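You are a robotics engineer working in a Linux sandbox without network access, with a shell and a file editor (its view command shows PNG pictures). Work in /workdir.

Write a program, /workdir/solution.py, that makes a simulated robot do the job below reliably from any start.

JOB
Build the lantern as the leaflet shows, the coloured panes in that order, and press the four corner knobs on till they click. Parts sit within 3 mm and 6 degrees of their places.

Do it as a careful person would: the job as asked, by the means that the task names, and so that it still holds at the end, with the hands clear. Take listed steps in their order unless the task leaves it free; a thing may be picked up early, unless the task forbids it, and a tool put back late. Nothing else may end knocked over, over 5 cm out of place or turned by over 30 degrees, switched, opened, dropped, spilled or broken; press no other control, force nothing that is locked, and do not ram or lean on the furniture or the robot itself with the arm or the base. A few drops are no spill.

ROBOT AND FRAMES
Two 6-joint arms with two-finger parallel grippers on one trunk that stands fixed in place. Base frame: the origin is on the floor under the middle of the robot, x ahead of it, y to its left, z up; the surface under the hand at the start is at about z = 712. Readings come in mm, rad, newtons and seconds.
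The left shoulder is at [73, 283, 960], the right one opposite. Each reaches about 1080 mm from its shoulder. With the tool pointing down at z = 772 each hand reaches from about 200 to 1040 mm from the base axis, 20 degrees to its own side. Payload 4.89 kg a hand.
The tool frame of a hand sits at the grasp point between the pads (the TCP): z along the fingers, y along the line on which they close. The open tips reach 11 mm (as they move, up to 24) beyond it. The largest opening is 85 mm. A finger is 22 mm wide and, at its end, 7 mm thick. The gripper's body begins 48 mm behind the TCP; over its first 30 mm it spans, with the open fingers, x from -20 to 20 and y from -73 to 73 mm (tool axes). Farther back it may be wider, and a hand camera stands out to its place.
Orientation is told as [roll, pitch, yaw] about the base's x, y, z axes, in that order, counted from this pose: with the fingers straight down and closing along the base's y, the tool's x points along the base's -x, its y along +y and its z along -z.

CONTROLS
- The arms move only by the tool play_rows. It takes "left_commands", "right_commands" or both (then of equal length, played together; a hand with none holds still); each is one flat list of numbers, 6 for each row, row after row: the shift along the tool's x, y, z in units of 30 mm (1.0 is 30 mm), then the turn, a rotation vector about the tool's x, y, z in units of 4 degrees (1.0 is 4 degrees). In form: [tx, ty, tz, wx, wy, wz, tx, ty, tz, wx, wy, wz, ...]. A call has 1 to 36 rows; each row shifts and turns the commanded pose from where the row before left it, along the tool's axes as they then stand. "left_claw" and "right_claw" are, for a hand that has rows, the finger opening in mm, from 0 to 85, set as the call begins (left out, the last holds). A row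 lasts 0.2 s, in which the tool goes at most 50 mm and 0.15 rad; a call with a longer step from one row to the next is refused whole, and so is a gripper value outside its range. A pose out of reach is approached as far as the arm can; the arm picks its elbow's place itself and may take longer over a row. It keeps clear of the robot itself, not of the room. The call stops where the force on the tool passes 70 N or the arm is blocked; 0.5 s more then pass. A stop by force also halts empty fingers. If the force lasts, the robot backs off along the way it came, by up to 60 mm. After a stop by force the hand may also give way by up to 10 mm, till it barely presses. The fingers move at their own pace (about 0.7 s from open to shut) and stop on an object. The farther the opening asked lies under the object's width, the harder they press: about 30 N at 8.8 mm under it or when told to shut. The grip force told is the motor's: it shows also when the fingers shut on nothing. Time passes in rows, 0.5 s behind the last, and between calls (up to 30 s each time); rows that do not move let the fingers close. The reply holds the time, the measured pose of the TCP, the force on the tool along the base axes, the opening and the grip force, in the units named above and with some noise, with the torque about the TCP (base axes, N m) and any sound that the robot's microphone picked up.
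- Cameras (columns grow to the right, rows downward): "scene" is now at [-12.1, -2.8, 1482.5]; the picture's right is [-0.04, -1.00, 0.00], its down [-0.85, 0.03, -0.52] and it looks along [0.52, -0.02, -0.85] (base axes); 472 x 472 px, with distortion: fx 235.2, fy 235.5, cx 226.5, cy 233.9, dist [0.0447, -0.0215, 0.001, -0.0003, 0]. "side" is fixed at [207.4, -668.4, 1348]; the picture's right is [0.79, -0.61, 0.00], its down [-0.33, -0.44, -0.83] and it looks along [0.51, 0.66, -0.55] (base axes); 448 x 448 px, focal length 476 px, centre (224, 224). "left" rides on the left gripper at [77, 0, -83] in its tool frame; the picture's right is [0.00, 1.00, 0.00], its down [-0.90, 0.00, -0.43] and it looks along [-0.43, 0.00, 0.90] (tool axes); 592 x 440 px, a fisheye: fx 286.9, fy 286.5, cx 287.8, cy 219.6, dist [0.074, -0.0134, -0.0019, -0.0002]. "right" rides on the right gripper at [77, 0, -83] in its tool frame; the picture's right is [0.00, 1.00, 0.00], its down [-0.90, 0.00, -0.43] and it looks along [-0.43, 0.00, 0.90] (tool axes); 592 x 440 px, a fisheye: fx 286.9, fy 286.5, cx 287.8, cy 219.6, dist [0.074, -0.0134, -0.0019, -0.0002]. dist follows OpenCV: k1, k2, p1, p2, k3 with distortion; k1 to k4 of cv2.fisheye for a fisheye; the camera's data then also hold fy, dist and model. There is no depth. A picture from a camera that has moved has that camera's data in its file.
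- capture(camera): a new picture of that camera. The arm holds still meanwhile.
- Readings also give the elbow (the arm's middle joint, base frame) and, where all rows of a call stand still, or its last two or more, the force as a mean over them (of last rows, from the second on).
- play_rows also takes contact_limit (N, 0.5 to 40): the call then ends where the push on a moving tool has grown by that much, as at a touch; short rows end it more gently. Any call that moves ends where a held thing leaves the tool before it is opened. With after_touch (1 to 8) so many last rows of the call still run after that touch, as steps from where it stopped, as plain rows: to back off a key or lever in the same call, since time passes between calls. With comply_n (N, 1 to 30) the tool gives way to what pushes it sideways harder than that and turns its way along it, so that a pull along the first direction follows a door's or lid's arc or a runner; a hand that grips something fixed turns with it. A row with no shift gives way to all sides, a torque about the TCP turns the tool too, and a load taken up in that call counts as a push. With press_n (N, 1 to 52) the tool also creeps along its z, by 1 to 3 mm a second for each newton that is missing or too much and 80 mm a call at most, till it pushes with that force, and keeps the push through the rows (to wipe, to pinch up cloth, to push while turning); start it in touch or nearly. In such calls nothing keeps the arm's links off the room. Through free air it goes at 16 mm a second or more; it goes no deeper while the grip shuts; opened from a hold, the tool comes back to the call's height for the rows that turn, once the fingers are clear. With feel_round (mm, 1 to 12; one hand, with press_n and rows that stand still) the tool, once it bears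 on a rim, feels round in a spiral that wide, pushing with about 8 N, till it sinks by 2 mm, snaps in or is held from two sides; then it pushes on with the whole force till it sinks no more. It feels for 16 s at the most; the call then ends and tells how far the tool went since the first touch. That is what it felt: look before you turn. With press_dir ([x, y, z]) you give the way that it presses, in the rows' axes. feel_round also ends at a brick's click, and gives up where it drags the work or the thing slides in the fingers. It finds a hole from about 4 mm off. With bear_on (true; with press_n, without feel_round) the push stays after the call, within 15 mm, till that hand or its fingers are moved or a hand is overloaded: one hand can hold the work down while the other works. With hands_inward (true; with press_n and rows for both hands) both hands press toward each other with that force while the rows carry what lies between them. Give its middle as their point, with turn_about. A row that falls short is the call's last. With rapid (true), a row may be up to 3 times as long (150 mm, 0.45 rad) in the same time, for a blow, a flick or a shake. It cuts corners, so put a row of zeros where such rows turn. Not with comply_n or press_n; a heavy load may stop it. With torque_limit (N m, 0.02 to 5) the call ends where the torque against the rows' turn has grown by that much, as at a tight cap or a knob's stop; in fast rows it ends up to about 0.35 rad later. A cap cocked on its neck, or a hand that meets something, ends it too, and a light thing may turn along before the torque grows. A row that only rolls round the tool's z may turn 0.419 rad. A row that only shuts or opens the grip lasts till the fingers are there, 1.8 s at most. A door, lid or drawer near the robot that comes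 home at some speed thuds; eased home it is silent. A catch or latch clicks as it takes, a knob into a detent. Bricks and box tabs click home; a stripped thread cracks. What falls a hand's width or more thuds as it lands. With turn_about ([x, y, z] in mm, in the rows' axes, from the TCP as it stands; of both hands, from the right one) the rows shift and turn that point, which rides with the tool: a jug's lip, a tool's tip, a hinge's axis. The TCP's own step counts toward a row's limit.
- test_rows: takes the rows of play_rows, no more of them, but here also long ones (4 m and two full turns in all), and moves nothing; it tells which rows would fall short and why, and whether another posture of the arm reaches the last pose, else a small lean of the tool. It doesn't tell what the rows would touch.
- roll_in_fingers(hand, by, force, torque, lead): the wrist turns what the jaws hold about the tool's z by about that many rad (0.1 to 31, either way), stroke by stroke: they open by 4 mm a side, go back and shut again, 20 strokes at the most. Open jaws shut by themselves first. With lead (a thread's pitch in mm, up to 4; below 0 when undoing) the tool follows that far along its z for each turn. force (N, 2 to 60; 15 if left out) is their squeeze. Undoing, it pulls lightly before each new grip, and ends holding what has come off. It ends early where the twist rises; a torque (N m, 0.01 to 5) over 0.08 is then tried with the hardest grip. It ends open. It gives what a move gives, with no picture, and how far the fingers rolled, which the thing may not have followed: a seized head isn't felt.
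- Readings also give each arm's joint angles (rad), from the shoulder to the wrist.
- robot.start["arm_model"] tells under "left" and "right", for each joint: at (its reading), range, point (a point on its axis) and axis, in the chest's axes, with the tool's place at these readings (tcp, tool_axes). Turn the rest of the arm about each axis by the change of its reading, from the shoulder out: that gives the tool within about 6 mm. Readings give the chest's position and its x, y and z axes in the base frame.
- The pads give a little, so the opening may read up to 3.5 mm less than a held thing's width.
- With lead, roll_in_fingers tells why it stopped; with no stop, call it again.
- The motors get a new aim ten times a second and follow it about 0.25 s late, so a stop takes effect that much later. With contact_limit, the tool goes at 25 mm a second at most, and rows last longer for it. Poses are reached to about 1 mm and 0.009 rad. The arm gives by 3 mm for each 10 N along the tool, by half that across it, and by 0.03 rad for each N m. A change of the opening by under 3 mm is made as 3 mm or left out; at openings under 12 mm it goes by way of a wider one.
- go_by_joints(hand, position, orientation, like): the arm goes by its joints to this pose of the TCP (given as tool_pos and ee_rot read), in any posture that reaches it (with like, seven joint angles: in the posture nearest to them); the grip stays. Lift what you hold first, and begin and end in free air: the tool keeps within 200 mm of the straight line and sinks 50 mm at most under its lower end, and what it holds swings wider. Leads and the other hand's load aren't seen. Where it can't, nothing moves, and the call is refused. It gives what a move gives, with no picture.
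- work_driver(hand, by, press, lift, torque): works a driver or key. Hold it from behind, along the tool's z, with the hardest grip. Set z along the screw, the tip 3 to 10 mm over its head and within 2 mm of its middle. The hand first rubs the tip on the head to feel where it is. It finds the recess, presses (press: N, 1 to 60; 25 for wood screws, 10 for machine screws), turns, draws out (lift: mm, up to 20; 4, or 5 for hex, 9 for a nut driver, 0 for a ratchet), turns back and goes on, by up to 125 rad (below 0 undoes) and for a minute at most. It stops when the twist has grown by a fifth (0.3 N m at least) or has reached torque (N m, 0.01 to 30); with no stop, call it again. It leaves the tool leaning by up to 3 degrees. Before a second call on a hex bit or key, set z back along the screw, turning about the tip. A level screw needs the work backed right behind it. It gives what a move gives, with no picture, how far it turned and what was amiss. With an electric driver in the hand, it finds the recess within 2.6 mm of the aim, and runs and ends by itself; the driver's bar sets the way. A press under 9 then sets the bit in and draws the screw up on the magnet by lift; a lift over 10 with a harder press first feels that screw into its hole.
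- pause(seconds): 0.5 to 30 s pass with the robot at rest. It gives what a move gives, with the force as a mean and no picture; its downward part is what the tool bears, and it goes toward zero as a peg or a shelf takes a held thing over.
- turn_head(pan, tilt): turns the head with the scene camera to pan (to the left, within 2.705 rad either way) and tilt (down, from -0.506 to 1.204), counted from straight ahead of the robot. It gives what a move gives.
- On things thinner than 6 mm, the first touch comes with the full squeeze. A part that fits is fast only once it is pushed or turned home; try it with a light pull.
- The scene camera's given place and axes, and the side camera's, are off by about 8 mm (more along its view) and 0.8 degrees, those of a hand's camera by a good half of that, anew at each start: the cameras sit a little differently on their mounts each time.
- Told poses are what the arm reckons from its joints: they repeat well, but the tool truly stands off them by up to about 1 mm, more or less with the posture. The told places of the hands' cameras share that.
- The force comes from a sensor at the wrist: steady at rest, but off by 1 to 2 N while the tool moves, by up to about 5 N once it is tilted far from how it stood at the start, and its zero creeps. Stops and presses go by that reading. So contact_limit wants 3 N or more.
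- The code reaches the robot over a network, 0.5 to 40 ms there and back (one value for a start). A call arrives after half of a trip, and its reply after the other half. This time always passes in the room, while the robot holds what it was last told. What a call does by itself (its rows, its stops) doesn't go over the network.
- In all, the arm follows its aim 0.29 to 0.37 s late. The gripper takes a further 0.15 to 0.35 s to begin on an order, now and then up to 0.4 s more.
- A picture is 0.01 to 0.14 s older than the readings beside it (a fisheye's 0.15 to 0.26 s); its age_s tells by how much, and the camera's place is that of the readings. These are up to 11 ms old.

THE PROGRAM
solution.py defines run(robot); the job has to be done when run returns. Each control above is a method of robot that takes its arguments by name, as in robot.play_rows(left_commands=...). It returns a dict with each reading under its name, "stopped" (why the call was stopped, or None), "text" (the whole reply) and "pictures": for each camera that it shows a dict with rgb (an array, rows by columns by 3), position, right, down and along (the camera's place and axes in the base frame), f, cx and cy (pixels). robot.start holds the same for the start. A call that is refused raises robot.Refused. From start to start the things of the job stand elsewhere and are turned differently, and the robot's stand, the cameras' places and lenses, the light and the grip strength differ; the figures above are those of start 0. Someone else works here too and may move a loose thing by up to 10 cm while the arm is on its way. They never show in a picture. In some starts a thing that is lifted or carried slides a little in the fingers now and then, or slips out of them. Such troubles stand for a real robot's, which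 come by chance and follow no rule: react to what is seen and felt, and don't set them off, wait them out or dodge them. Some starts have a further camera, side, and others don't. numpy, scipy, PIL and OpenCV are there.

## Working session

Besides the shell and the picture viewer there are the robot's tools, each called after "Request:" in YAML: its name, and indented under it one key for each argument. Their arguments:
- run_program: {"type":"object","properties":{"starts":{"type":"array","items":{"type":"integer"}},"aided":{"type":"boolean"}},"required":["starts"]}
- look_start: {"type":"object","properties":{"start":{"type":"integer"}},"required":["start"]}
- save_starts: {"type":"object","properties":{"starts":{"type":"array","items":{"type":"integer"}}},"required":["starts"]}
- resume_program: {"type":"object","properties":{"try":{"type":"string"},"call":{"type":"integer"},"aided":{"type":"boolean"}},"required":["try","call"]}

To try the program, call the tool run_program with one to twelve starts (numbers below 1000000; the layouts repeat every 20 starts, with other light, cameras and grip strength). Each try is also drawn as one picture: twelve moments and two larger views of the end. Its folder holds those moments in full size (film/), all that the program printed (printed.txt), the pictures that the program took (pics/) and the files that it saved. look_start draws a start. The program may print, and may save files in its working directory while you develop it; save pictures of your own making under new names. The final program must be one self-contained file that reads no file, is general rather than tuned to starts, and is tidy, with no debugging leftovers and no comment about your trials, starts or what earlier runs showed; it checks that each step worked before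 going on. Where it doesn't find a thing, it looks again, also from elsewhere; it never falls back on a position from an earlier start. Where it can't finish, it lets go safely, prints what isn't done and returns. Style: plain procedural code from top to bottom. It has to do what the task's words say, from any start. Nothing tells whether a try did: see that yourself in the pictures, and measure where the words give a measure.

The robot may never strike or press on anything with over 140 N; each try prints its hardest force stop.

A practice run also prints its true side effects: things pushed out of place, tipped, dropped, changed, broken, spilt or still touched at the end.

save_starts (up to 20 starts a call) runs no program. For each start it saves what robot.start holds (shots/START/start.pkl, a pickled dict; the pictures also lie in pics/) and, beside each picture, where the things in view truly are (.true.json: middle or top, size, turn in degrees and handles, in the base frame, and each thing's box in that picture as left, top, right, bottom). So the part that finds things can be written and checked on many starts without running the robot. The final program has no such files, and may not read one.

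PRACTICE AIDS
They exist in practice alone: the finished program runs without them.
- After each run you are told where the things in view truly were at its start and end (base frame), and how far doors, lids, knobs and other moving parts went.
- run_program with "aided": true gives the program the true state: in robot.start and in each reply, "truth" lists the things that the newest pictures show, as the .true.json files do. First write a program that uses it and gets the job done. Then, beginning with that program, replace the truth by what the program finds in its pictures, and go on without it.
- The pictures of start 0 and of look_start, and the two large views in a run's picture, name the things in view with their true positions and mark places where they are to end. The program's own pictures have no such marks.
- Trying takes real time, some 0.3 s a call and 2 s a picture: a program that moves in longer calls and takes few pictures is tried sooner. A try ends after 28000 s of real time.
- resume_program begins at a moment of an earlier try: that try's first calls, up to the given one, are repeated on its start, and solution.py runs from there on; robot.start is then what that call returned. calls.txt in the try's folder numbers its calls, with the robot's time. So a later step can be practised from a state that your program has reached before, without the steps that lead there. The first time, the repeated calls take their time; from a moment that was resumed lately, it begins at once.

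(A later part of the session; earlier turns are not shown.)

View /workdir/runs/056_start138/film.png

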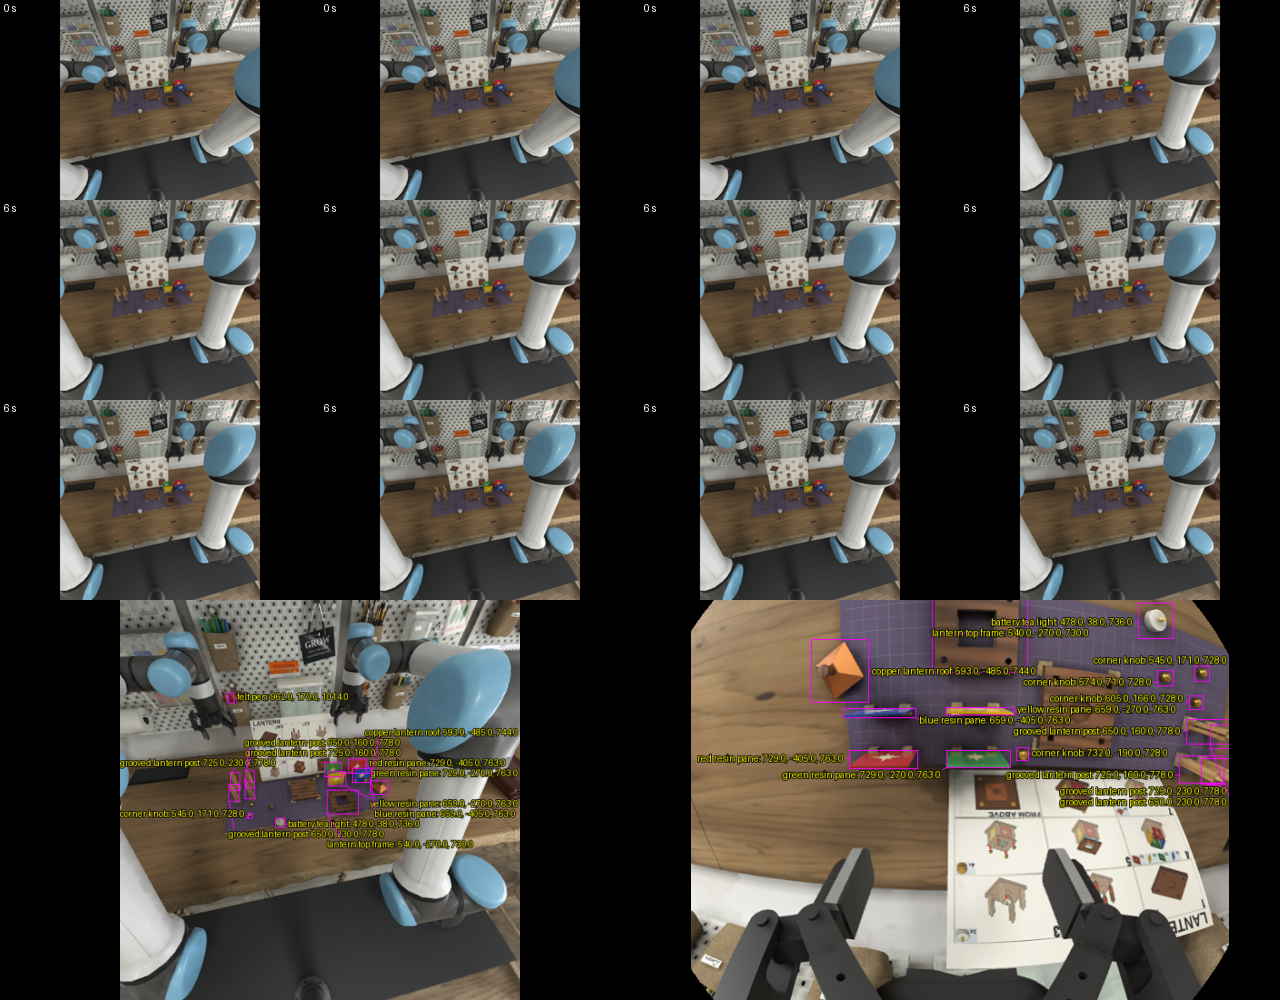

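```bash
cd /workdir && cat src/30_camera.py src/50_find.py
```

```text
# ---------------------------------------------------------------- hand cameras

def camera_pose(picture):
    u, _, v = np.linalg.svd(np.array([picture["right"], picture["down"], picture["along"]]).T)
    matrix = pose(picture["position"])
    matrix[:3, :3] = u @ v
    return matrix


def make_view(hand, picture):
    return SimpleNamespace(
        hand=hand, rgb=picture["rgb"], image=picture["rgb"].astype(np.float32), flow=None, hues=None, tints={},
        tool=camera_pose(picture) @ inverse(world.told_mount[hand]),
        focal=np.array([picture["f"], picture["fy"]]), centre=np.array([picture["cx"], picture["cy"]]),
        dist=picture["dist"], fingers=[solid(s) for s in gripper_solids(width_of(hand))])


def look(hand):
    return make_view(hand, world.robot.capture(camera=hand)["pictures"][hand])


def eye(view):
    return view.tool @ world.mount[view.hand]


def project(view, points):
    """Pixels of points given in the base frame."""
    local = carry(inverse(eye(view)), points)
    across = np.hypot(local[..., 0], local[..., 1]) + 1e-9
    angle = np.minimum(np.arctan2(across, local[..., 2]), 1.4)
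    radius = angle * np.polyval([*view.dist[::-1], 1.0], angle * angle)
    return view.centre + view.focal * local[..., :2] * (radius / across)[..., None]


def in_picture(view, pixels, border=6):
    size = np.array(view.rgb.shape[1::-1])
    inside = np.all((pixels > border) & (pixels < size - 1 - border), axis=-1)
    return inside & (np.linalg.norm(pixels - view.centre, axis=-1) < 1.1 * view.focal[0] - border)


def sample(image, pixels, method=cv2.INTER_LINEAR):
    """Values of an image at a two-dimensional array of pixels."""
    return cv2.remap(image, pixels.astype(np.float32), None, method, borderMode=cv2.BORDER_REPLICATE)


def hidden(points, origin, solids, place, margin):
    """Which points the solids, grown by a margin, hide from an origin."""
    back = inverse(place)
    origin = carry(back, origin)
    rays = carry(back, points) - origin
    covered = np.zeros(len(points), bool)
    for piece in solids:
        outside = piece.planes[:, :3] @ origin + piece.planes[:, 3] - margin
        rate = rays @ piece.planes[:, :3].T
        rate[np.abs(rate) < 1e-9] = 1e-9
        reach = -outside / rate
        enter = np.where(rate < 0, reach, 0).max(axis=1)
        leave = np.where(rate > 0, reach, 1).min(axis=1)
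        covered |= enter < np.minimum(leave, 1)
    return covered


def place_in(view, part):
    return view.tool @ part.pose if part.hand else part.pose


def in_sight(view, points, part=None, others=()):
    """Which points are in the picture and not behind the fingers, the part itself or other parts."""
    origin = eye(view)[:3, 3]
    seen = in_picture(view, project(view, points))
    if part is None or part.kind != "pads":
        seen &= ~hidden(points, origin, view.fingers, view.tool, 0.8)
    if part is not None:
        seen &= ~hidden(points, origin, SHAPES[part.kind].solids, place_in(view, part), -0.05)
    rays = unit(points - origin)
    for other in others:
        if other is not part and other.hand in (None, view.hand):
            place = place_in(view, other)
            towards = carry(place, middle_of(other.kind)) - origin
            if np.any(towards @ towards - (rays @ towards) ** 2 < (radius_of(other.kind) + 2) ** 2):
                margin = -0.3 if part is not None and part.built and other.built else 1.0
                seen[seen] = ~hidden(points[seen], origin, SHAPES[other.kind].solids, place, margin)
    return seen


# ---------------------------------------------------------------- fitting shapes to edges

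def outline(view, part, others):
    """Visible edge points of a part in its own frame, with their normals in the picture."""
    model, place = SHAPES[part.kind], place_in(view, part)
    origin = carry(inverse(place), eye(view)[:3, 3])
    shows = np.einsum("nfk,nk->nf", model.facets, origin - model.points).prod(axis=1) < 0
    points, tangents = model.points[shows], model.tangents[shows]
    seen = in_sight(view, carry(place, points), part, others)
    points, tangents = points[seen], tangents[seen]
    along = unit(project(view, carry(place, points + 0.1 * tangents)) - project(view, carry(place, points)))
    return points, along[:, ::-1] * (1, -1)


def nearest_edges(view, pixels, normals, span):
    """Offset along the normal to the best edge within a span of pixels, and that edge's contrast."""
    steps = np.arange(-span - 1.5, span + 1.6, 0.5)
    line = pixels[:, None] + steps[None, :, None] * normals[:, None]
    aside = normals[:, None, ::-1] * (1, -1)
    profile = sum(sample(view.image, line + k * aside, cv2.INTER_CUBIC) for k in (-1, 0, 1)) / 3
    slope = np.linalg.norm(profile[:, 4:] + profile[:, 3:-1] - profile[:, 1:-3] - profile[:, :-4], axis=2) / 3
    before, here, after = slope[:, :-2], slope[:, 1:-1], slope[:, 2:]
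    offsets = steps[3:-3] + 0.25 * (before - after) / np.minimum(before - 2 * here + after, -1e-6)
    merit = np.sqrt(here) * ((here >= before) & (here > after)) * np.exp(-(steps[3:-3] / span) ** 2)
    best = np.arange(len(pixels)), merit.argmax(axis=1)
    found = merit[best] > 0
    return np.where(found, offsets[best], 0), np.where(found, here[best], 0)


def crowded(pixels, normals):
    """Which edge points have a parallel edge so close that the two blur into one."""
    pairs = cKDTree(pixels).query_pairs(3.0, output_type="ndarray")
    a, b = pairs.T
    gap = np.abs(np.sum((pixels[a] - pixels[b]) * normals[a], axis=1))
    close = (np.abs(np.sum(normals[a] * normals[b], axis=1)) > 0.95) & (gap > 0.9) & (gap < 2.6)
    return np.isin(np.arange(len(pixels)), pairs[close])


def edge_equations(view, part, others, span):
    """The part's edge points, how their offsets in the picture change as they move, the offsets and weights."""
    points, normals = outline(view, part, others)
    spots = carry(place_in(view, part), points)
    if len(spots) == 0:
        return spots, spots, np.zeros(0), np.zeros(0)
    pixels = project(view, spots)
    offsets, contrast = nearest_edges(view, pixels, normals, span)
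    pulls = np.stack([np.sum((project(view, spots + 0.01 * axis) - pixels) * normals, axis=1) / 0.01
                      for axis in np.eye(3)], 1)
    weights = contrast ** 2 / (contrast ** 2 + 36) / (1 + (offsets / (0.25 * span)) ** 2) ** 2
    return spots, pulls, offsets, weights * np.where(crowded(pixels, normals), 0.15, 1.0)


def levers(frame, spots, pulls):
    local = pulls @ frame[:3, :3]
    return np.c_[local, np.cross(carry(inverse(frame), spots), local)]


def loose(parts, spread, expected=None, pivot=np.eye(4)):
    """A rigid group for fit(): its first part is expected at a pose, give or take a spread.

    The spread is in mm and degrees along the axes of the pivot, a frame that rides on that part.
    """
    expected = parts[0].pose if expected is None else expected
    spread = np.r_[spread[:3], np.radians(spread[3:])]
    return SimpleNamespace(parts=parts, expected=expected @ pivot, pivot=pivot, spread=spread)


def move_together(parts, new_pose):
    change = new_pose @ inverse(parts[0].pose)
    for part in parts:
        part.pose = change @ part.pose


def fit(views, groups, others=(), spans=(5, 4, 3, 2, 2, 2), mount_too=False):
    """Moves groups of parts, and the camera on its mount if asked, until their edges lie on the pictures'."""
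    hand = views[0].hand
    spreads = [group.spread for group in groups] + [MOUNT_SPREAD] * mount_too
    stiffness = np.concatenate(spreads) ** -2.0
    for span in spans:
        strain = [step_between(group.parts[0].pose @ group.pivot, group.expected) for group in groups]
        strain += [step_between(world.mount[hand], world.told_mount[hand])] * mount_too
        matrix, vector = np.diag(stiffness), stiffness * np.concatenate(strain)
        for view, (i, group) in itertools.product(views, enumerate(groups)):
            for part in group.parts:
                spots, pulls, offsets, weights = edge_equations(view, part, others, span)
                rows = np.zeros((len(spots), len(stiffness)))
                rows[:, 6 * i:6 * i + 6] = levers(place_in(view, group.parts[0]) @ group.pivot, spots, pulls)
                if mount_too:
                    rows[:, -6:] = -levers(eye(view), spots, pulls)
                matrix += rows.T @ (rows * weights[:, None])
                vector += rows.T @ (offsets * weights)
        steps = np.linalg.solve(matrix, vector).reshape(-1, 6)
        for group, step in zip(groups, steps):
            move_together(group.parts, group.parts[0].pose @ group.pivot @ small_move(step) @ inverse(group.pivot))
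        if mount_too:
            world.mount[hand] = world.mount[hand] @ small_move(steps[-1])


def edge_flow(view):
    """Per pixel the doubled angle of the colour gradient, as a vector that saturates with contrast."""
    if view.flow is None:
        smooth = cv2.GaussianBlur(view.image, (0, 0), 0.8)
        gx, gy = (cv2.Sobel(smooth, cv2.CV_32F, *order) / 8 for order in ((1, 0), (0, 1)))
        xx, xy, yy = (gx * gx).sum(2), (gx * gy).sum(2), (gy * gy).sum(2)
        view.flow = np.dstack([xx - yy, 2 * xy]) / (xx + yy + 36)[..., None]
    return view.flow


def edge_scores(views, part, moves, others=()):
    """How well the part's edges meet the pictures' (up to 1) after each of some moves in its own frame."""
    total, count = np.zeros(len(moves)), 0
    for view in views:
        points, normals = outline(view, part, others)
        points, normals = points[::len(points) // 250 + 1], normals[::len(points) // 250 + 1]
        if len(points):
            spots = carry_each(place_in(view, part) @ np.array(moves), points)
            doubled = np.c_[normals[:, 0] ** 2 - normals[:, 1] ** 2, 2 * normals[:, 0] * normals[:, 1]]
            total += np.sum(sample(edge_flow(view), project(view, spots)) * doubled, axis=(1, 2))
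            count += len(points)
    return total / max(count, 20)


def match(views, part, others=()):
    return edge_scores(views, part, [np.eye(4)], others)[0]


def spread_of(reach, step):
    return step * np.arange(-round(reach / step), round(reach / step) + 1)


def shifts(xs=(0,), ys=(0,), zs=(0,)):
    moves = np.tile(np.eye(4), (len(xs) * len(ys) * len(zs), 1, 1))
    moves[:, :3, 3] = block(xs, ys, zs)
    return moves


def best_pose(views, part, starts, moves, others=(), by_colour=0.0):
    """Puts the part at the start pose and move that suit the pictures best; returns the score."""
    results = []
    for start in starts:
        part.pose = start
        scores = edge_scores(views, part, moves, others)
        if by_colour:
            scores += by_colour * tint_shares(views, part, moves, others)
        results.append((scores.max(), start @ moves[scores.argmax()]))
    score, part.pose = max(results, key=lambda result: result[0])
    return score


# ---------------------------------------------------------------- finding the parts

# Ranges of log(red / green), log(blue / green) and log(green), all relative to the purple board.
TINTS = {
    "board": ((-0.09, 0.08), (-0.13, 0.12), (-0.8, 0.7)),
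    "base": ((0.15, 0.32), (-0.66, -0.33), (-0.6, 0.35)),
    "frame": ((0.12, 0.32), (-0.64, -0.30), (-0.6, 0.35)),
    "post": ((0.05, 0.28), (-0.85, -0.56), (-0.9, 1.0)),
    "knob": ((-0.08, 0.32), (-1.6, -0.74), (-0.9, 1.5)),
    "light": ((-0.22, -0.03), (-0.40, -0.14), (0.45, 2.0)),
    "roof": ((0.29, 0.70), (-1.3, -0.52), (-0.8, 1.5)),
    "red pane": ((0.62, 3.0), (-0.7, 0.3), (-1.8, 1.0)),
    "green pane": ((-3.0, -0.4), (-1.3, -0.45), (-0.8, 1.5)),
    "blue pane": ((-3.0, -0.2), (0.14, 2.0), (-1.2, 1.2)),
    "yellow pane": ((-0.05, 0.26), (-3.0, -1.05), (-0.2, 1.5)),
}

# foot: its origin's height above the board; heights and share: where and how surely its colour shows from above;
# size: its length; core: points inside it that have its colour.
Looks = namedtuple("Looks", "foot heights share size core")
LOOKS = {
    "base": Looks(16, (16,), 0.6, 130, block((-36, -26, 26, 36), (-36, -18, 0, 18, 36), (0,))),
    "frame": Looks(8, (17,), 0.5, 120, square(36, 9) + square(54, 9) + circle(40, 9, count=12)),
    "post": Looks(12, (22, 34, 50, 80), 0.8, 18, block((-5, 5), (-5, 5), (15, 30, 45, 60, 75, 88))),
    "pane": Looks(0, (25, 75), 0.6, 85, block((-34, 34), (0,), (30, 55, 80)) + block(range(-39, 40, 6), (0,), (90,))),
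    "roof": Looks(6, (14, 20), 0.5, 66, circle(26, 7, count=12) + circle(18, 14, count=12)),
    "light": Looks(0, (10, 17), 0.5, 38, circle(13, 17, count=12) + circle(10, 12, count=6)),
    "knob": Looks(0, (6, 12), 0.4, 17, circle(5, 11, count=8) + circle(3, 14, count=4)),
}

# How a part that was dropped may come to rest: tipped by these angles, and in how fine steps to try its heading.
TIPPED = {"post": ((90, 78, 102, 55, 35, 18), 6), "pane": ((90, 76, 62, 48, 34, 17), 6),
          "frame": ((0, 10, 20, 35, 50, 68), 6), "knob": ((86, 107, 151, 175), 12),
          "light": ((90, 135, 20), 12), "roof": ((119, 100, 45, 20), 6)}
KIT = {"base": 1, "frame": 1, "blue pane": 1, "green pane": 1, "yellow pane": 1, "red pane": 1,
       "post": 4, "roof": 1, "light": 1, "knob": 4}
ROUND = ("knob", "light")
CELL = 2.0


def parts_named(name):
    return [part for part in world.parts if part.name == name]


def the(name):
    return parts_named(name)[0]


def is_missing(name):
    return len(parts_named(name)) < KIT[name]


def built_parts():
    return [part for part in world.parts if part.built]


def hues_of(view):
    """The picture's colours, measured as in TINTS."""
    if view.hues is None:
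        logs = np.log(cv2.GaussianBlur(view.image, (0, 0), 0.9) + 4)
        red, green, blue = logs.transpose(2, 0, 1)
        purple = ((red + blue) / 2 - green > 0.1) & (np.abs(blue - red - 0.06) < 0.2) & (green > 3.5)
        if purple.sum() > 3000:
            world.board_colour[view.hand] = np.median(logs[purple], axis=0)
        red, green, blue = (logs - world.board_colour.get(view.hand, np.log([94, 82, 100]))).transpose(2, 0, 1)
        view.hues = np.dstack([red - green, blue - green, green]).astype(np.float32)
    return view.hues


def tint(view, name):
    """A mask of the pixels that have a part's colour."""
    if name not in view.tints:
        low, high = np.array(TINTS[name]).T
        view.tints[name] = np.all((hues_of(view) > low) & (hues_of(view) < high), axis=2).astype(np.float32)
    return view.tints[name]


def tint_shares(views, part, moves, others=()):
    """How much of what should be seen of a part has its colour, after each of some moves in its own frame."""
    total, count = np.zeros(len(moves)), 0
    for view in views:
        place, core = place_in(view, part), np.array(LOOKS[part.kind].core, float)
        core = core[in_sight(view, carry(place, core), None, [other for other in others if other is not part])]
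        if len(core):
            total += sample(tint(view, part.name), project(view, carry_each(place @ np.array(moves), core))).sum(axis=1)
< truncated lines 320-362 >
...n] *= ~hidden(spots[shown], eye(view)[:3, 3], SHAPES["leaflet"].solids, leaflet.pose, 0)
            hits, seen = hits + weight * sample(mask, pixels), seen + weight
    blobs = (cv2.blur(hits / (seen + 0.01 * len(heights)), (3, 3)) > share).astype(np.uint8)
    blobs = cv2.morphologyEx(blobs, cv2.MORPH_CLOSE, np.ones((3, 3), np.uint8))
    contours = cv2.findContours(blobs, cv2.RETR_EXTERNAL, cv2.CHAIN_APPROX_SIMPLE)[0]
    found = []
    for contour in sorted(contours, key=cv2.contourArea, reverse=True):
        corners = cv2.boxPoints(cv2.minAreaRect(contour))[:, ::-1] * CELL - half
        short, long = sorted((corners[1] - corners[0], corners[2] - corners[1]), key=np.linalg.norm)
        middle = place @ pose((*corners.mean(axis=0), 0), np.degrees(np.arctan2(long[1], long[0])))
        found.append((at_height(middle, BOARD_Z), (np.linalg.norm([long, short], axis=1) + CELL) / 2))
    return found


def turn_to_grooves(views, post):
    """Turns a post's pose by quarter turns until its grooves lie on the dark stripes; tells whether that is sure."""
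    faces, stripes = turns_of(post.pose, range(0, 360, 90)), np.zeros(4)
    for (index, face), view in itertools.product(enumerate(faces), views):
        spots = carry(face, block((-9.1,), (-5.5, 0, 5.5), range(8, 90, 6)))
        seen = in_sight(view, spots, post, world.parts).reshape(3, -1).all(axis=0)
        x, y, _ = carry(inverse(face), eye(view)[:3, 3])
        if seen.sum() > 3 and -9 - x > 0.5 * abs(y):
            left, middle, right = np.log(sample(view.image, project(view, spots)[None]).sum(axis=2) + 12).reshape(3, -1)
            stripes[index] += np.clip(np.median((np.minimum(left, right) - middle)[seen]) - 0.13, -0.13, 0.2)
    scores = stripes + np.roll(stripes, -1)
    post.pose = faces[int(np.argmax(scores))]
    note('grooves', np.round(stripes, 2))
    return np.ptp(np.sort(scores)[-2:]) > 0.1


def inside_board(points):
    """How far points lie inside the board's outline."""
    return np.min(BOARD - np.abs(carry(inverse(world.board), points)[..., :2]), axis=-1)


def lantern_top():
    """The height of the built frame, of the posts' shoulders once all of them stand, or else of the base."""
    built = Counter(part.kind for part in built_parts())
    return BOARD_Z + BASE_HEIGHT + POST_HEIGHT * (built["post"] == 4) + FRAME_HEIGHT * built["frame"]


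def ground_at(points):
    """The height of the table, the board or the lantern under some points: its base, or its top if they are there."""
    heights = np.where(inside_board(points) > 0, BOARD_Z, TABLE_Z)
    for base in parts_named("base"):
        level = lantern_top() if np.mean(points[..., 2]) > UP_HIGH else BOARD_Z + BASE_HEIGHT
        heights = np.where(np.abs(carry(inverse(base.pose), points)[..., :2]).max(axis=-1) < 65, level, heights)
    return heights


def ground_under(part):
    """The height that an upright part stands at; None where it may lean on the board's edge."""
    on, off = {"light": (6, -24), "roof": (8, -45)}.get(part.kind, (0, -3))
    inside = inside_board(part.pose[:3, 3])
    if off < inside <= on:
        return BOARD_Z if on == 0 else None
    return float(ground_at(part.pose[:3, 3]))


def gap_under(kind, place):
    """How far a part at a pose is above the ground."""
    points = carry(place, part_points(kind))
    return float(np.min(points[:, 2] - ground_at(points)))


def rested(kind, spot, attitude):
    """The pose of a part that rests in some attitude with its middle over a spot."""
    place = pose(spot - carry(attitude, middle_of(kind))) @ attitude
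    return shifted(place, z=-gap_under(kind, place))


def laid(kind, spot, heading, tipped, sideways=False):
    """The pose of a part that is tipped towards a heading."""
    facing = pose(yaw=90 if kind == "pane" else 0) @ pose(pitch=90 * sideways)
    return rested(kind, spot, pose(yaw=heading, pitch=tipped) @ facing)


def fallen_poses(kind, spot):
    angles, step = TIPPED[kind]
    return [laid(kind, spot, heading, angle, sideways) for sideways in {False, kind == "pane"}
            for angle in angles for heading in range(0, 360, step)]


def standing_poses(kind, spot):
    headings = {"post": range(0, 90, 10), "pane": range(0, 180, 6), "roof": range(0, 90, 6)}.get(kind, (0,))
    return [laid(kind, spot, heading, 0, sideways) for sideways in {False, kind == "pane"} for heading in headings]


def similar_poses(part):
    """The attitudes that a part may have where only its place and rough heading are known."""
    if part.kind == "pane" and tilt_of(part.pose) < 6:
        return [upright(part.pose) @ pose(yaw=turn, roll=lean) for turn in spread_of(18, 4.5) for lean in range(-2, 3)]
    return turns_of(part.pose, range(0, 90, 6) if part.kind == "roof" else (0,))


def coloured_poses(views, name, starts, reach):
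    """Poses that lie well on the pixels of a part's colour: shifted start poses, and others bred from the best."""
    kind, random = name.split()[-1], np.random.default_rng(0)
    middle = pose(middle_of(kind))
    points = random.choice(SHAPES[kind].points[SHAPES[kind].sharp], 50)
    points += 0.08 * (middle_of(kind) - points)
    masks = [np.where(unobstructed(view, starts[0][2, 3]) > 0, tint(view, name), np.float32(0.5)) for view in views]
    maps = [cv2.GaussianBlur(mask, (0, 0), 2) for mask in masks]

    def best_of(places, count):
        spots = carry_each(places, points)
        scores = sum(sample(image, project(view, spots)).mean(axis=1) for view, image in zip(views, maps))
        return places[np.argsort(-scores)[:count]]

    moves = shifts(spread_of(reach, reach / 6), spread_of(reach, reach / 6), (0, 8, 16))
    best = bred = best_of(np.vstack([best_of(moves @ start, 1) for start in starts]), 80)
    for scale in (1.2, 1, 0.8, 0.6, 0.4, 0.3):
        steps = scale * random.normal(size=(100, 6)) * (5, 5, 5, 0.15, 0.15, 0.15)
        changes = np.array([small_move(step) for step in steps])
        trials = (bred @ middle)[:, None] @ changes @ inverse(middle)
        winners = [best_of(np.vstack([family, [parent]]), 2) for parent, family in zip(bred, trials)]
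        bred = best_of(np.vstack(winners), 60)
    return [*best, *bred[:40]]


def refine(views, part):
    """Fits a part that is about at its pose, and rests it on the ground where it should; returns the evidence."""
    if has_fallen(part):
        for spans, slack in (((5, 4, 3, 2), 2), ((3, 2, 2), 0.4)):
            if part.kind in ROUND:
                part.pose = part.pose @ pose(yaw=np.degrees(np.arctan2(-part.pose[2, 1], -part.pose[2, 0])))
            points = carry(part.pose, part_points(part.kind))
            pivot = inverse(part.pose) @ pose(points[points[:, 2].argmin()] if slack < 1 else points.mean(axis=0))
            gap = gap_under(part.kind, part.pose)
            grounded = slack < 1 and gap < 3
            tilt = 0.3 if part.kind == "knob" else 8
            spread = (5, 5, slack if grounded else 2, tilt, tilt, 8)
            fit(views, [loose([part], spread, shifted(part.pose, z=-gap * grounded), pivot)], world.parts, spans)
        return evidence(views, part)
    tilt = {"light": 12, "roof": 8, "frame": 4, "knob": 3, "pane": 2}.get(part.kind, 1)
    fit(views, [loose([part], (5, 5, 2, tilt, tilt, 5))], world.parts)
    level = at_height(upright(part.pose), (ground_under(part) or 0) + LOOKS[part.kind].foot)
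    if part.kind not in ("base", "frame") and tilt_of(part.pose) < 8 and abs(level[2, 3] - part.pose[2, 3]) < 7.5:
        tilt = {"roof": 4, "pane": 2}.get(part.kind, 0.5)
        fit(views, [loose([part], (5, 5, 0.3, tilt, tilt, 5), level)], world.parts, spans=(3, 2, 2))
    return evidence(views, part)


def home_in(views, part, starts, reach, lifts=(0,)):
    """Finds a part that lies within some reach of one of some poses; returns the evidence."""
    step = max(1.5, reach / 9)
    moves = shifts(spread_of(reach, step), spread_of(reach, step), lifts)
    guesses, results = [], []
    for start in starts:
        guesses.append((best_pose(views, part, [start], inverse(start) @ moves @ start, world.parts, 0.3), part.pose))
    for _, part.pose in sorted(guesses, key=lambda guess: -guess[0])[:3 + len(starts) // 20]:
        results.append((refine(views, part), part.pose))
    score, part.pose = max(results, key=lambda result: result[0])
    return score


def home_in_any_way_up(views, part, reach):
    """Finds which way up a round part lies. Shine and shade mislead, so each picture's hues count once more."""
    spot = centre_of(part)[:3, 3]
    hues = [SimpleNamespace(**{**vars(view), "image": 80 * hues_of(view)[..., [1, 1, 1]], "flow": None})
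            for view in views]
    return home_in(views + hues, part, fallen_poses(part.kind, spot) + standing_poses(part.kind, spot), reach)


def depth_in(part, other):
    """How deep a part reaches into another."""
    points = carry(inverse(other.pose) @ part.pose, part_points(part.kind))
    return max(-np.min(np.max(points @ piece.planes[:, :3].T + piece.planes[:, 3], axis=1))
               for piece in SHAPES[other.kind].solids)


def is_taken(part):
    """Whether a part's middle lies in, right beside or under a known one, or a fallen part runs through the lantern."""
    if has_fallen(part) and any(max(depth_in(part, other), depth_in(other, part)) > 4.2 for other in built_parts()):
        return True
    middle = carry(part.pose, np.mean(LOOKS[part.kind].core, axis=0))
    margin = 0 if has_fallen(part) else 3
    return any(hidden(middle[None], middle + (0, 0, 300), SHAPES[other.kind].solids, other.pose, margin)[0]
               for other in world.parts if other.kind not in ("base", "rails") and not other.hand)


def free_holders(kind):
    return [holder for holder in parts_named(HOLDERS[kind]) if all(part.holder is not holder for part in world.parts)]


def holder_of(part):
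    """The stand, rack, rails or stops that an upright part rests in; None if all of them are known to be elsewhere."""
    holders = parts_named(HOLDERS[part.kind])
    holder = next((holder for holder in holders if apart(holder.pose, part.pose) < 8 and tilt_of(part.pose) < 8), None)
    if holder is None and len(holders) < sum(count for name, count in KIT.items() if name.endswith(part.kind)):
        yaw = yaw_of(the("base").pose if part.kind == "frame" else part.pose)
        holder = new_part(HOLDERS[part.kind], at_height(pose(part.pose[:3, 3], yaw), BOARD_Z + LOOKS[part.kind].foot))
        world.parts.append(holder)
    return holder


def adopt(found, least):
    """Adds the best supported of some parts to the known ones, as long as the kit has more of them."""
    for score, part in sorted(found, key=lambda item: -item[0]):
        if score > least and not is_taken(part) and is_missing(part.name):
            if part.kind in HOLDERS and not has_fallen(part):
                part.holder = holder_of(part)
                if part.holder is None and part.kind != "frame" and score < 0.46:
                    continue
            note('found', part.name, round(score, 2), P(part.pose))
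            world.parts.append(part)


def candidates(views, name, area):
    """Parts of a name that seem to stand upright in an area, each with its evidence."""
    kind = name.split()[-1]
    foot, heights, share, size, core = LOOKS[kind]
    fitting = [patch for patch in patches(views, name, heights, area, share) if 0.3 < 2 * patch[1][0] / size < 3.2]
    found = []
    for place, half in fitting[:12]:
        yaw = yaw_of(place) if kind == "pane" else wrap(yaw_of(place if kind in ("base", "frame") else area[0]), 90)
        part = new_part(name, pose(place[:3, 3] + (0, 0, foot), yaw))
        near = [view for view in views if in_sight(view, carry(part.pose, core)).mean() > 0.4]
        near = sorted(near, key=lambda view: np.linalg.norm(eye(view)[:3, 3] - part.pose[:3, 3]))[:3]
        if near:
            reach, lifts = min(8 + abs(half[0] - size / 2), 26), (0,) if kind in HOLDERS else (-6, -3, 0)
            found.append((home_in(near, part, similar_poses(part), reach, lifts), part))
    return found


def stray_patches(views, name, area):
    """Patches of a part's colour and about its size that no known part explains, also on top of the lantern."""
    kind, chosen = name.split()[-1], []
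    length = np.ptp(part_points(kind), axis=0).max()
    layers = [(lantern_top() + 12 - BOARD_Z, (the("base").pose, np.array([110, 110])), 1)] * (lantern_top() > UP_HIGH)
    layers += [(10, area, 3)] + [(45, area, 2)] * (kind in ("post", "pane"))
    for height, layer, count in layers:
        found = [(shifted(place, z=height), half) for place, half in patches(views, name, (height,), layer, 0.5)
                 if 0.15 < 2 * half[0] / length < 2 and 2 * half[1] > 5]
        chosen += sorted(found, key=lambda patch: inside_board(patch[0][:3, 3]) < 0)[:count]
    return sorted(chosen, key=lambda patch: inside_board(patch[0][:3, 3]) < 0)


def twisted_poses(part):
    """A part's pose turned about its middle: round the vertical, round its own axis, end for end or in its plane."""
    middle, level = pose(middle_of(part.kind)), centre_of(part)
    poses = [place @ inverse(level) @ part.pose for place in turns_of(level, spread_of(45, 3))]
    if part.kind == "pane":
        return poses + [part.pose @ middle @ pose(pitch=turn) @ inverse(middle) for turn in spread_of(90, 4)]
    if part.kind == "post":
        poses += turns_of(part.pose @ middle @ pose(roll=180) @ inverse(middle), range(0, 360, 10))
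    return poses + turns_of(part.pose, range(0, 360, 10) if part.kind in ("post", "frame", "roof") else ())


def find_close(views, name, area):
    """Finds a missing part in any attitude, from close pictures of a small area."""
    kind = name.split()[-1]
    found = [] if kind in ROUND else candidates(views, name, area)
    for holder in free_holders(kind) if kind in HOLDERS else ():
        if apart(holder.pose, area[0]) < 100:
            part = new_part(name, holder.pose)
            found.append((home_in(views, part, similar_poses(part), 4.5), part))
    for place, half in stray_patches(views, name, area):
        part = new_part(name, pose(place[:3, 3]))
        reach = 12 + abs(half[0] - np.ptp(part_points(kind), axis=0).max() / 2)
        if kind in ROUND:
            home_in_any_way_up(views, part, reach)
            found.append((home_in_any_way_up(views, part, 3), part))
        else:
            starts = fallen_poses(kind, place[:3, 3]) + standing_poses(kind, place[:3, 3])
            home_in(views, part, coloured_poses(views, name, starts, reach), 4.5, (-4, 0, 4))
            home_in(views, part, twisted_poses(part), 13)
            found.append((home_in(views, part, twisted_poses(part), 3, (-3, 0, 3)), part))
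        note('  stray', name, P(place)[:2], half, found[-1][0], P(part.pose), tilt_of(part.pose))
        if found[-1][0] > 0.6 and not is_taken(part):
            break
    for _, part in found:
        part.studied = kind == "knob"
    adopt(found, 0.38)
```

```bash
cd /workdir && cat src/10_head.py; cat dev/mc.py dev/replay.py; cat dev/resume3.sh dev/build.sh
```

```text
"""Builds the lantern kit in the leaflet's order: posts, tea light, panes, top frame, knobs, roof.

Parts are found by colour in the hand cameras' pictures and measured by fitting their edges.
Each one is taken, measured again in the fingers together with its seat, eased in by touch and
checked. Lengths are in mm, angles in degrees, and poses are 4 x 4 matrices in the base frame.
"""
import itertools
from collections import Counter, namedtuple
from functools import lru_cache
from types import SimpleNamespace

import cv2
import numpy as np
from scipy.optimize import least_squares, linear_sum_assignment
from scipy.spatial import ConvexHull, cKDTree
from scipy.spatial.transform import Rotation

HANDS = ("left", "right")
TABLE_Z = 712.0
BOARD_Z = TABLE_Z + 6.0
UP_HIGH = BOARD_Z + 85          # a loose part whose middle is higher than this lies on top of the lantern
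TOOL_DOWN = np.diag([-1.0, 1.0, -1.0, 1.0])
ROW_UNITS = np.array([30.0] * 3 + [np.radians(4)] * 3)
WRIST_TO_TOOL, WRIST_OFFSET, WRIST_LINK = 242.0, 134.0, 100.0
WRIST_ROLL = 155.0              # usable turn of the last joint, either way
MAX_STRETCH = 795.0             # shoulder to wrist with the elbow still well bent
SHOULDER_ROOM = 285.0           # a wrist stays this far from either shoulder's upright axis
TRUNK_ROOM = 210.0              # and this far ahead of the trunk's
MOUNT_SPREAD = np.r_[4.0, 4.0, 7.0, np.radians([1.0, 1.0, 1.0])]

world = SimpleNamespace()


class Unfinished(Exception):
    """A step that cannot be completed."""


# ---------------------------------------------------------------- poses

def pose(position=(0, 0, 0), yaw=0.0, pitch=0.0, roll=0.0):
    matrix = np.eye(4)
    matrix[:3, :3] = Rotation.from_euler("xyz", [roll, pitch, yaw], degrees=True).as_matrix()
    matrix[:3, 3] = position
    return matrix


def small_move(step):
    """The pose for a shift and a rotation vector in radians."""
    matrix = np.eye(4)
    matrix[:3, :3] = Rotation.from_rotvec(step[3:]).as_matrix()
    matrix[:3, 3] = step[:3]
    return matrix


def step_between(a, b):
    """Shift and rotation vector from pose a to pose b, in the axes of a."""
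    change = inverse(a) @ b
    return np.r_[change[:3, 3], Rotation.from_matrix(change[:3, :3]).as_rotvec()]


def inverse(matrix):
    return np.linalg.inv(matrix)


def carry(matrix, points):
    return np.asarray(points, float) @ matrix[:3, :3].T + matrix[:3, 3]


def carry_each(matrices, points):
    return points @ matrices[:, :3, :3].transpose(0, 2, 1) + matrices[:, None, :3, 3]


def shifted(matrix, x=0.0, y=0.0, z=0.0):
    result = matrix.copy()
    result[:3, 3] += (x, y, z)
    return result


def at_height(matrix, z):
    return shifted(matrix, z=z - matrix[2, 3])


def unit(vectors):
    return vectors / (np.linalg.norm(vectors, axis=-1, keepdims=True) + 1e-12)


def wrap(angle, period=360.0):
    return (angle + period / 2) % period - period / 2


def yaw_of(matrix):
    return np.degrees(np.arctan2(-matrix[0, 1], matrix[1, 1]))


def tilt_of(matrix):
    return np.degrees(np.arccos(np.clip(matrix[2, 2], -1, 1)))


def apart(a, b):
    """Level distance between two poses."""
    return float(np.hypot(*(a[:2, 3] - b[:2, 3])))


def upright(matrix):
    return pose(matrix[:3, 3], yaw_of(matrix))


def turns_of(matrix, turns):
    return [matrix @ pose(yaw=turn) for turn in turns]


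"""montage by call number: mc.py RUN a b out cols [stride]"""
import sys,glob,os,cv2,numpy as np
run,a,b,out,cols=sys.argv[1],int(sys.argv[2]),int(sys.argv[3]),sys.argv[4],int(sys.argv[5]); stride=int(sys.argv[6]) if len(sys.argv)>6 else 1
fs=sorted(glob.glob(f'runs/{run}/pics/*.png'),key=lambda f:int(os.path.basename(f).split('_')[0]))
calls=[int(l.split()[0]) for l in open(f'runs/{run}/calls.txt') if l.split() and l.split()[-1]=='capture']
fs=fs[len(fs)-len(calls):] if len(fs)>=len(calls) else fs; calls=calls[len(calls)-len(fs):]
sel=[(c,f) for c,f in zip(calls,fs) if a<=c<=b][::stride]
W=1600//cols; H=int(W*440/592); ims=[]
for c,f in sel:
    im=cv2.resize(cv2.imread(f),(W,H),interpolation=cv2.INTER_AREA)
    cv2.putText(im,f'{c} '+os.path.basename(f)[:-4],(4,16),0,0.5,(0,255,255),2); ims.append(im)
while len(ims)%cols: ims.append(np.zeros_like(ims[0]))
cv2.imwrite(out,np.vstack([np.hstack(ims[i:i+cols]) for i in range(0,len(ims),cols)])); print(len(sel),len(fs),len(calls))
"""re-runs the survey's perception on a run's recorded pictures"""
exec(open('/workdir/dev/off.py').read())
def recorded(run):
    fs=sorted(glob.glob(f'/workdir/runs/{run}/pics/*.png'),key=lambda f:int(os.path.basename(f).split('_')[0]))
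    calls=[int(l.split()[0]) for l in open(f'/workdir/runs/{run}/calls.txt') if l.split() and l.split()[-1]=='capture']
    return {c:os.path.basename(f)[:-4] for c,f in zip(calls,fs[len(fs)-len(calls):])}
def resurvey(run):
    global look,go,move,travel,call_up,search
    s=int(run.split('start')[1]); begin(SimpleNamespace(start=pickle.load(open(f'/workdir/shots/{s}/start.pkl','rb'))))
    R=recorded(run); it=iter(R.values())
    look=lambda hand: pic(run,next(it))
    go=move=travel=lambda *a,**k: True
    call_up=search=lambda *a: None
    survey()
    return R
#!/bin/bash
# usage: resume3.sh run_dir state_pickle call 'python to run first' [seq]; goes on with the build from a saved state
cd /workdir
python3 - "$@" <<'P' > /tmp/r.py
import pickle,sys
run,f,call,first=sys.argv[1:5]; seq=sys.argv[5] if len(sys.argv)>5 else '/tmp/seq0.py'
st=pickle.load(open(f'runs/{run}/{f}','rb')); st=st[1] if isinstance(st,tuple) else st
print(open('dev/hook.py').read()); print(open('dev/inject.py').read()); print(open(seq).read())
print("RESUME =",repr(pickle.dumps(st))); print("RESUME_CALL =",call)
print(f'''
begin=lambda robot:None
def survey():
    {first}
def resumed(): _run(world.robot)
''')
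P
dev/build.sh /tmp/r.py
#!/bin/bash
cd /workdir; cat src/[0-9]*.py "$@" > solution.py; python3 -m py_compile solution.py && wc -l solution.py
```

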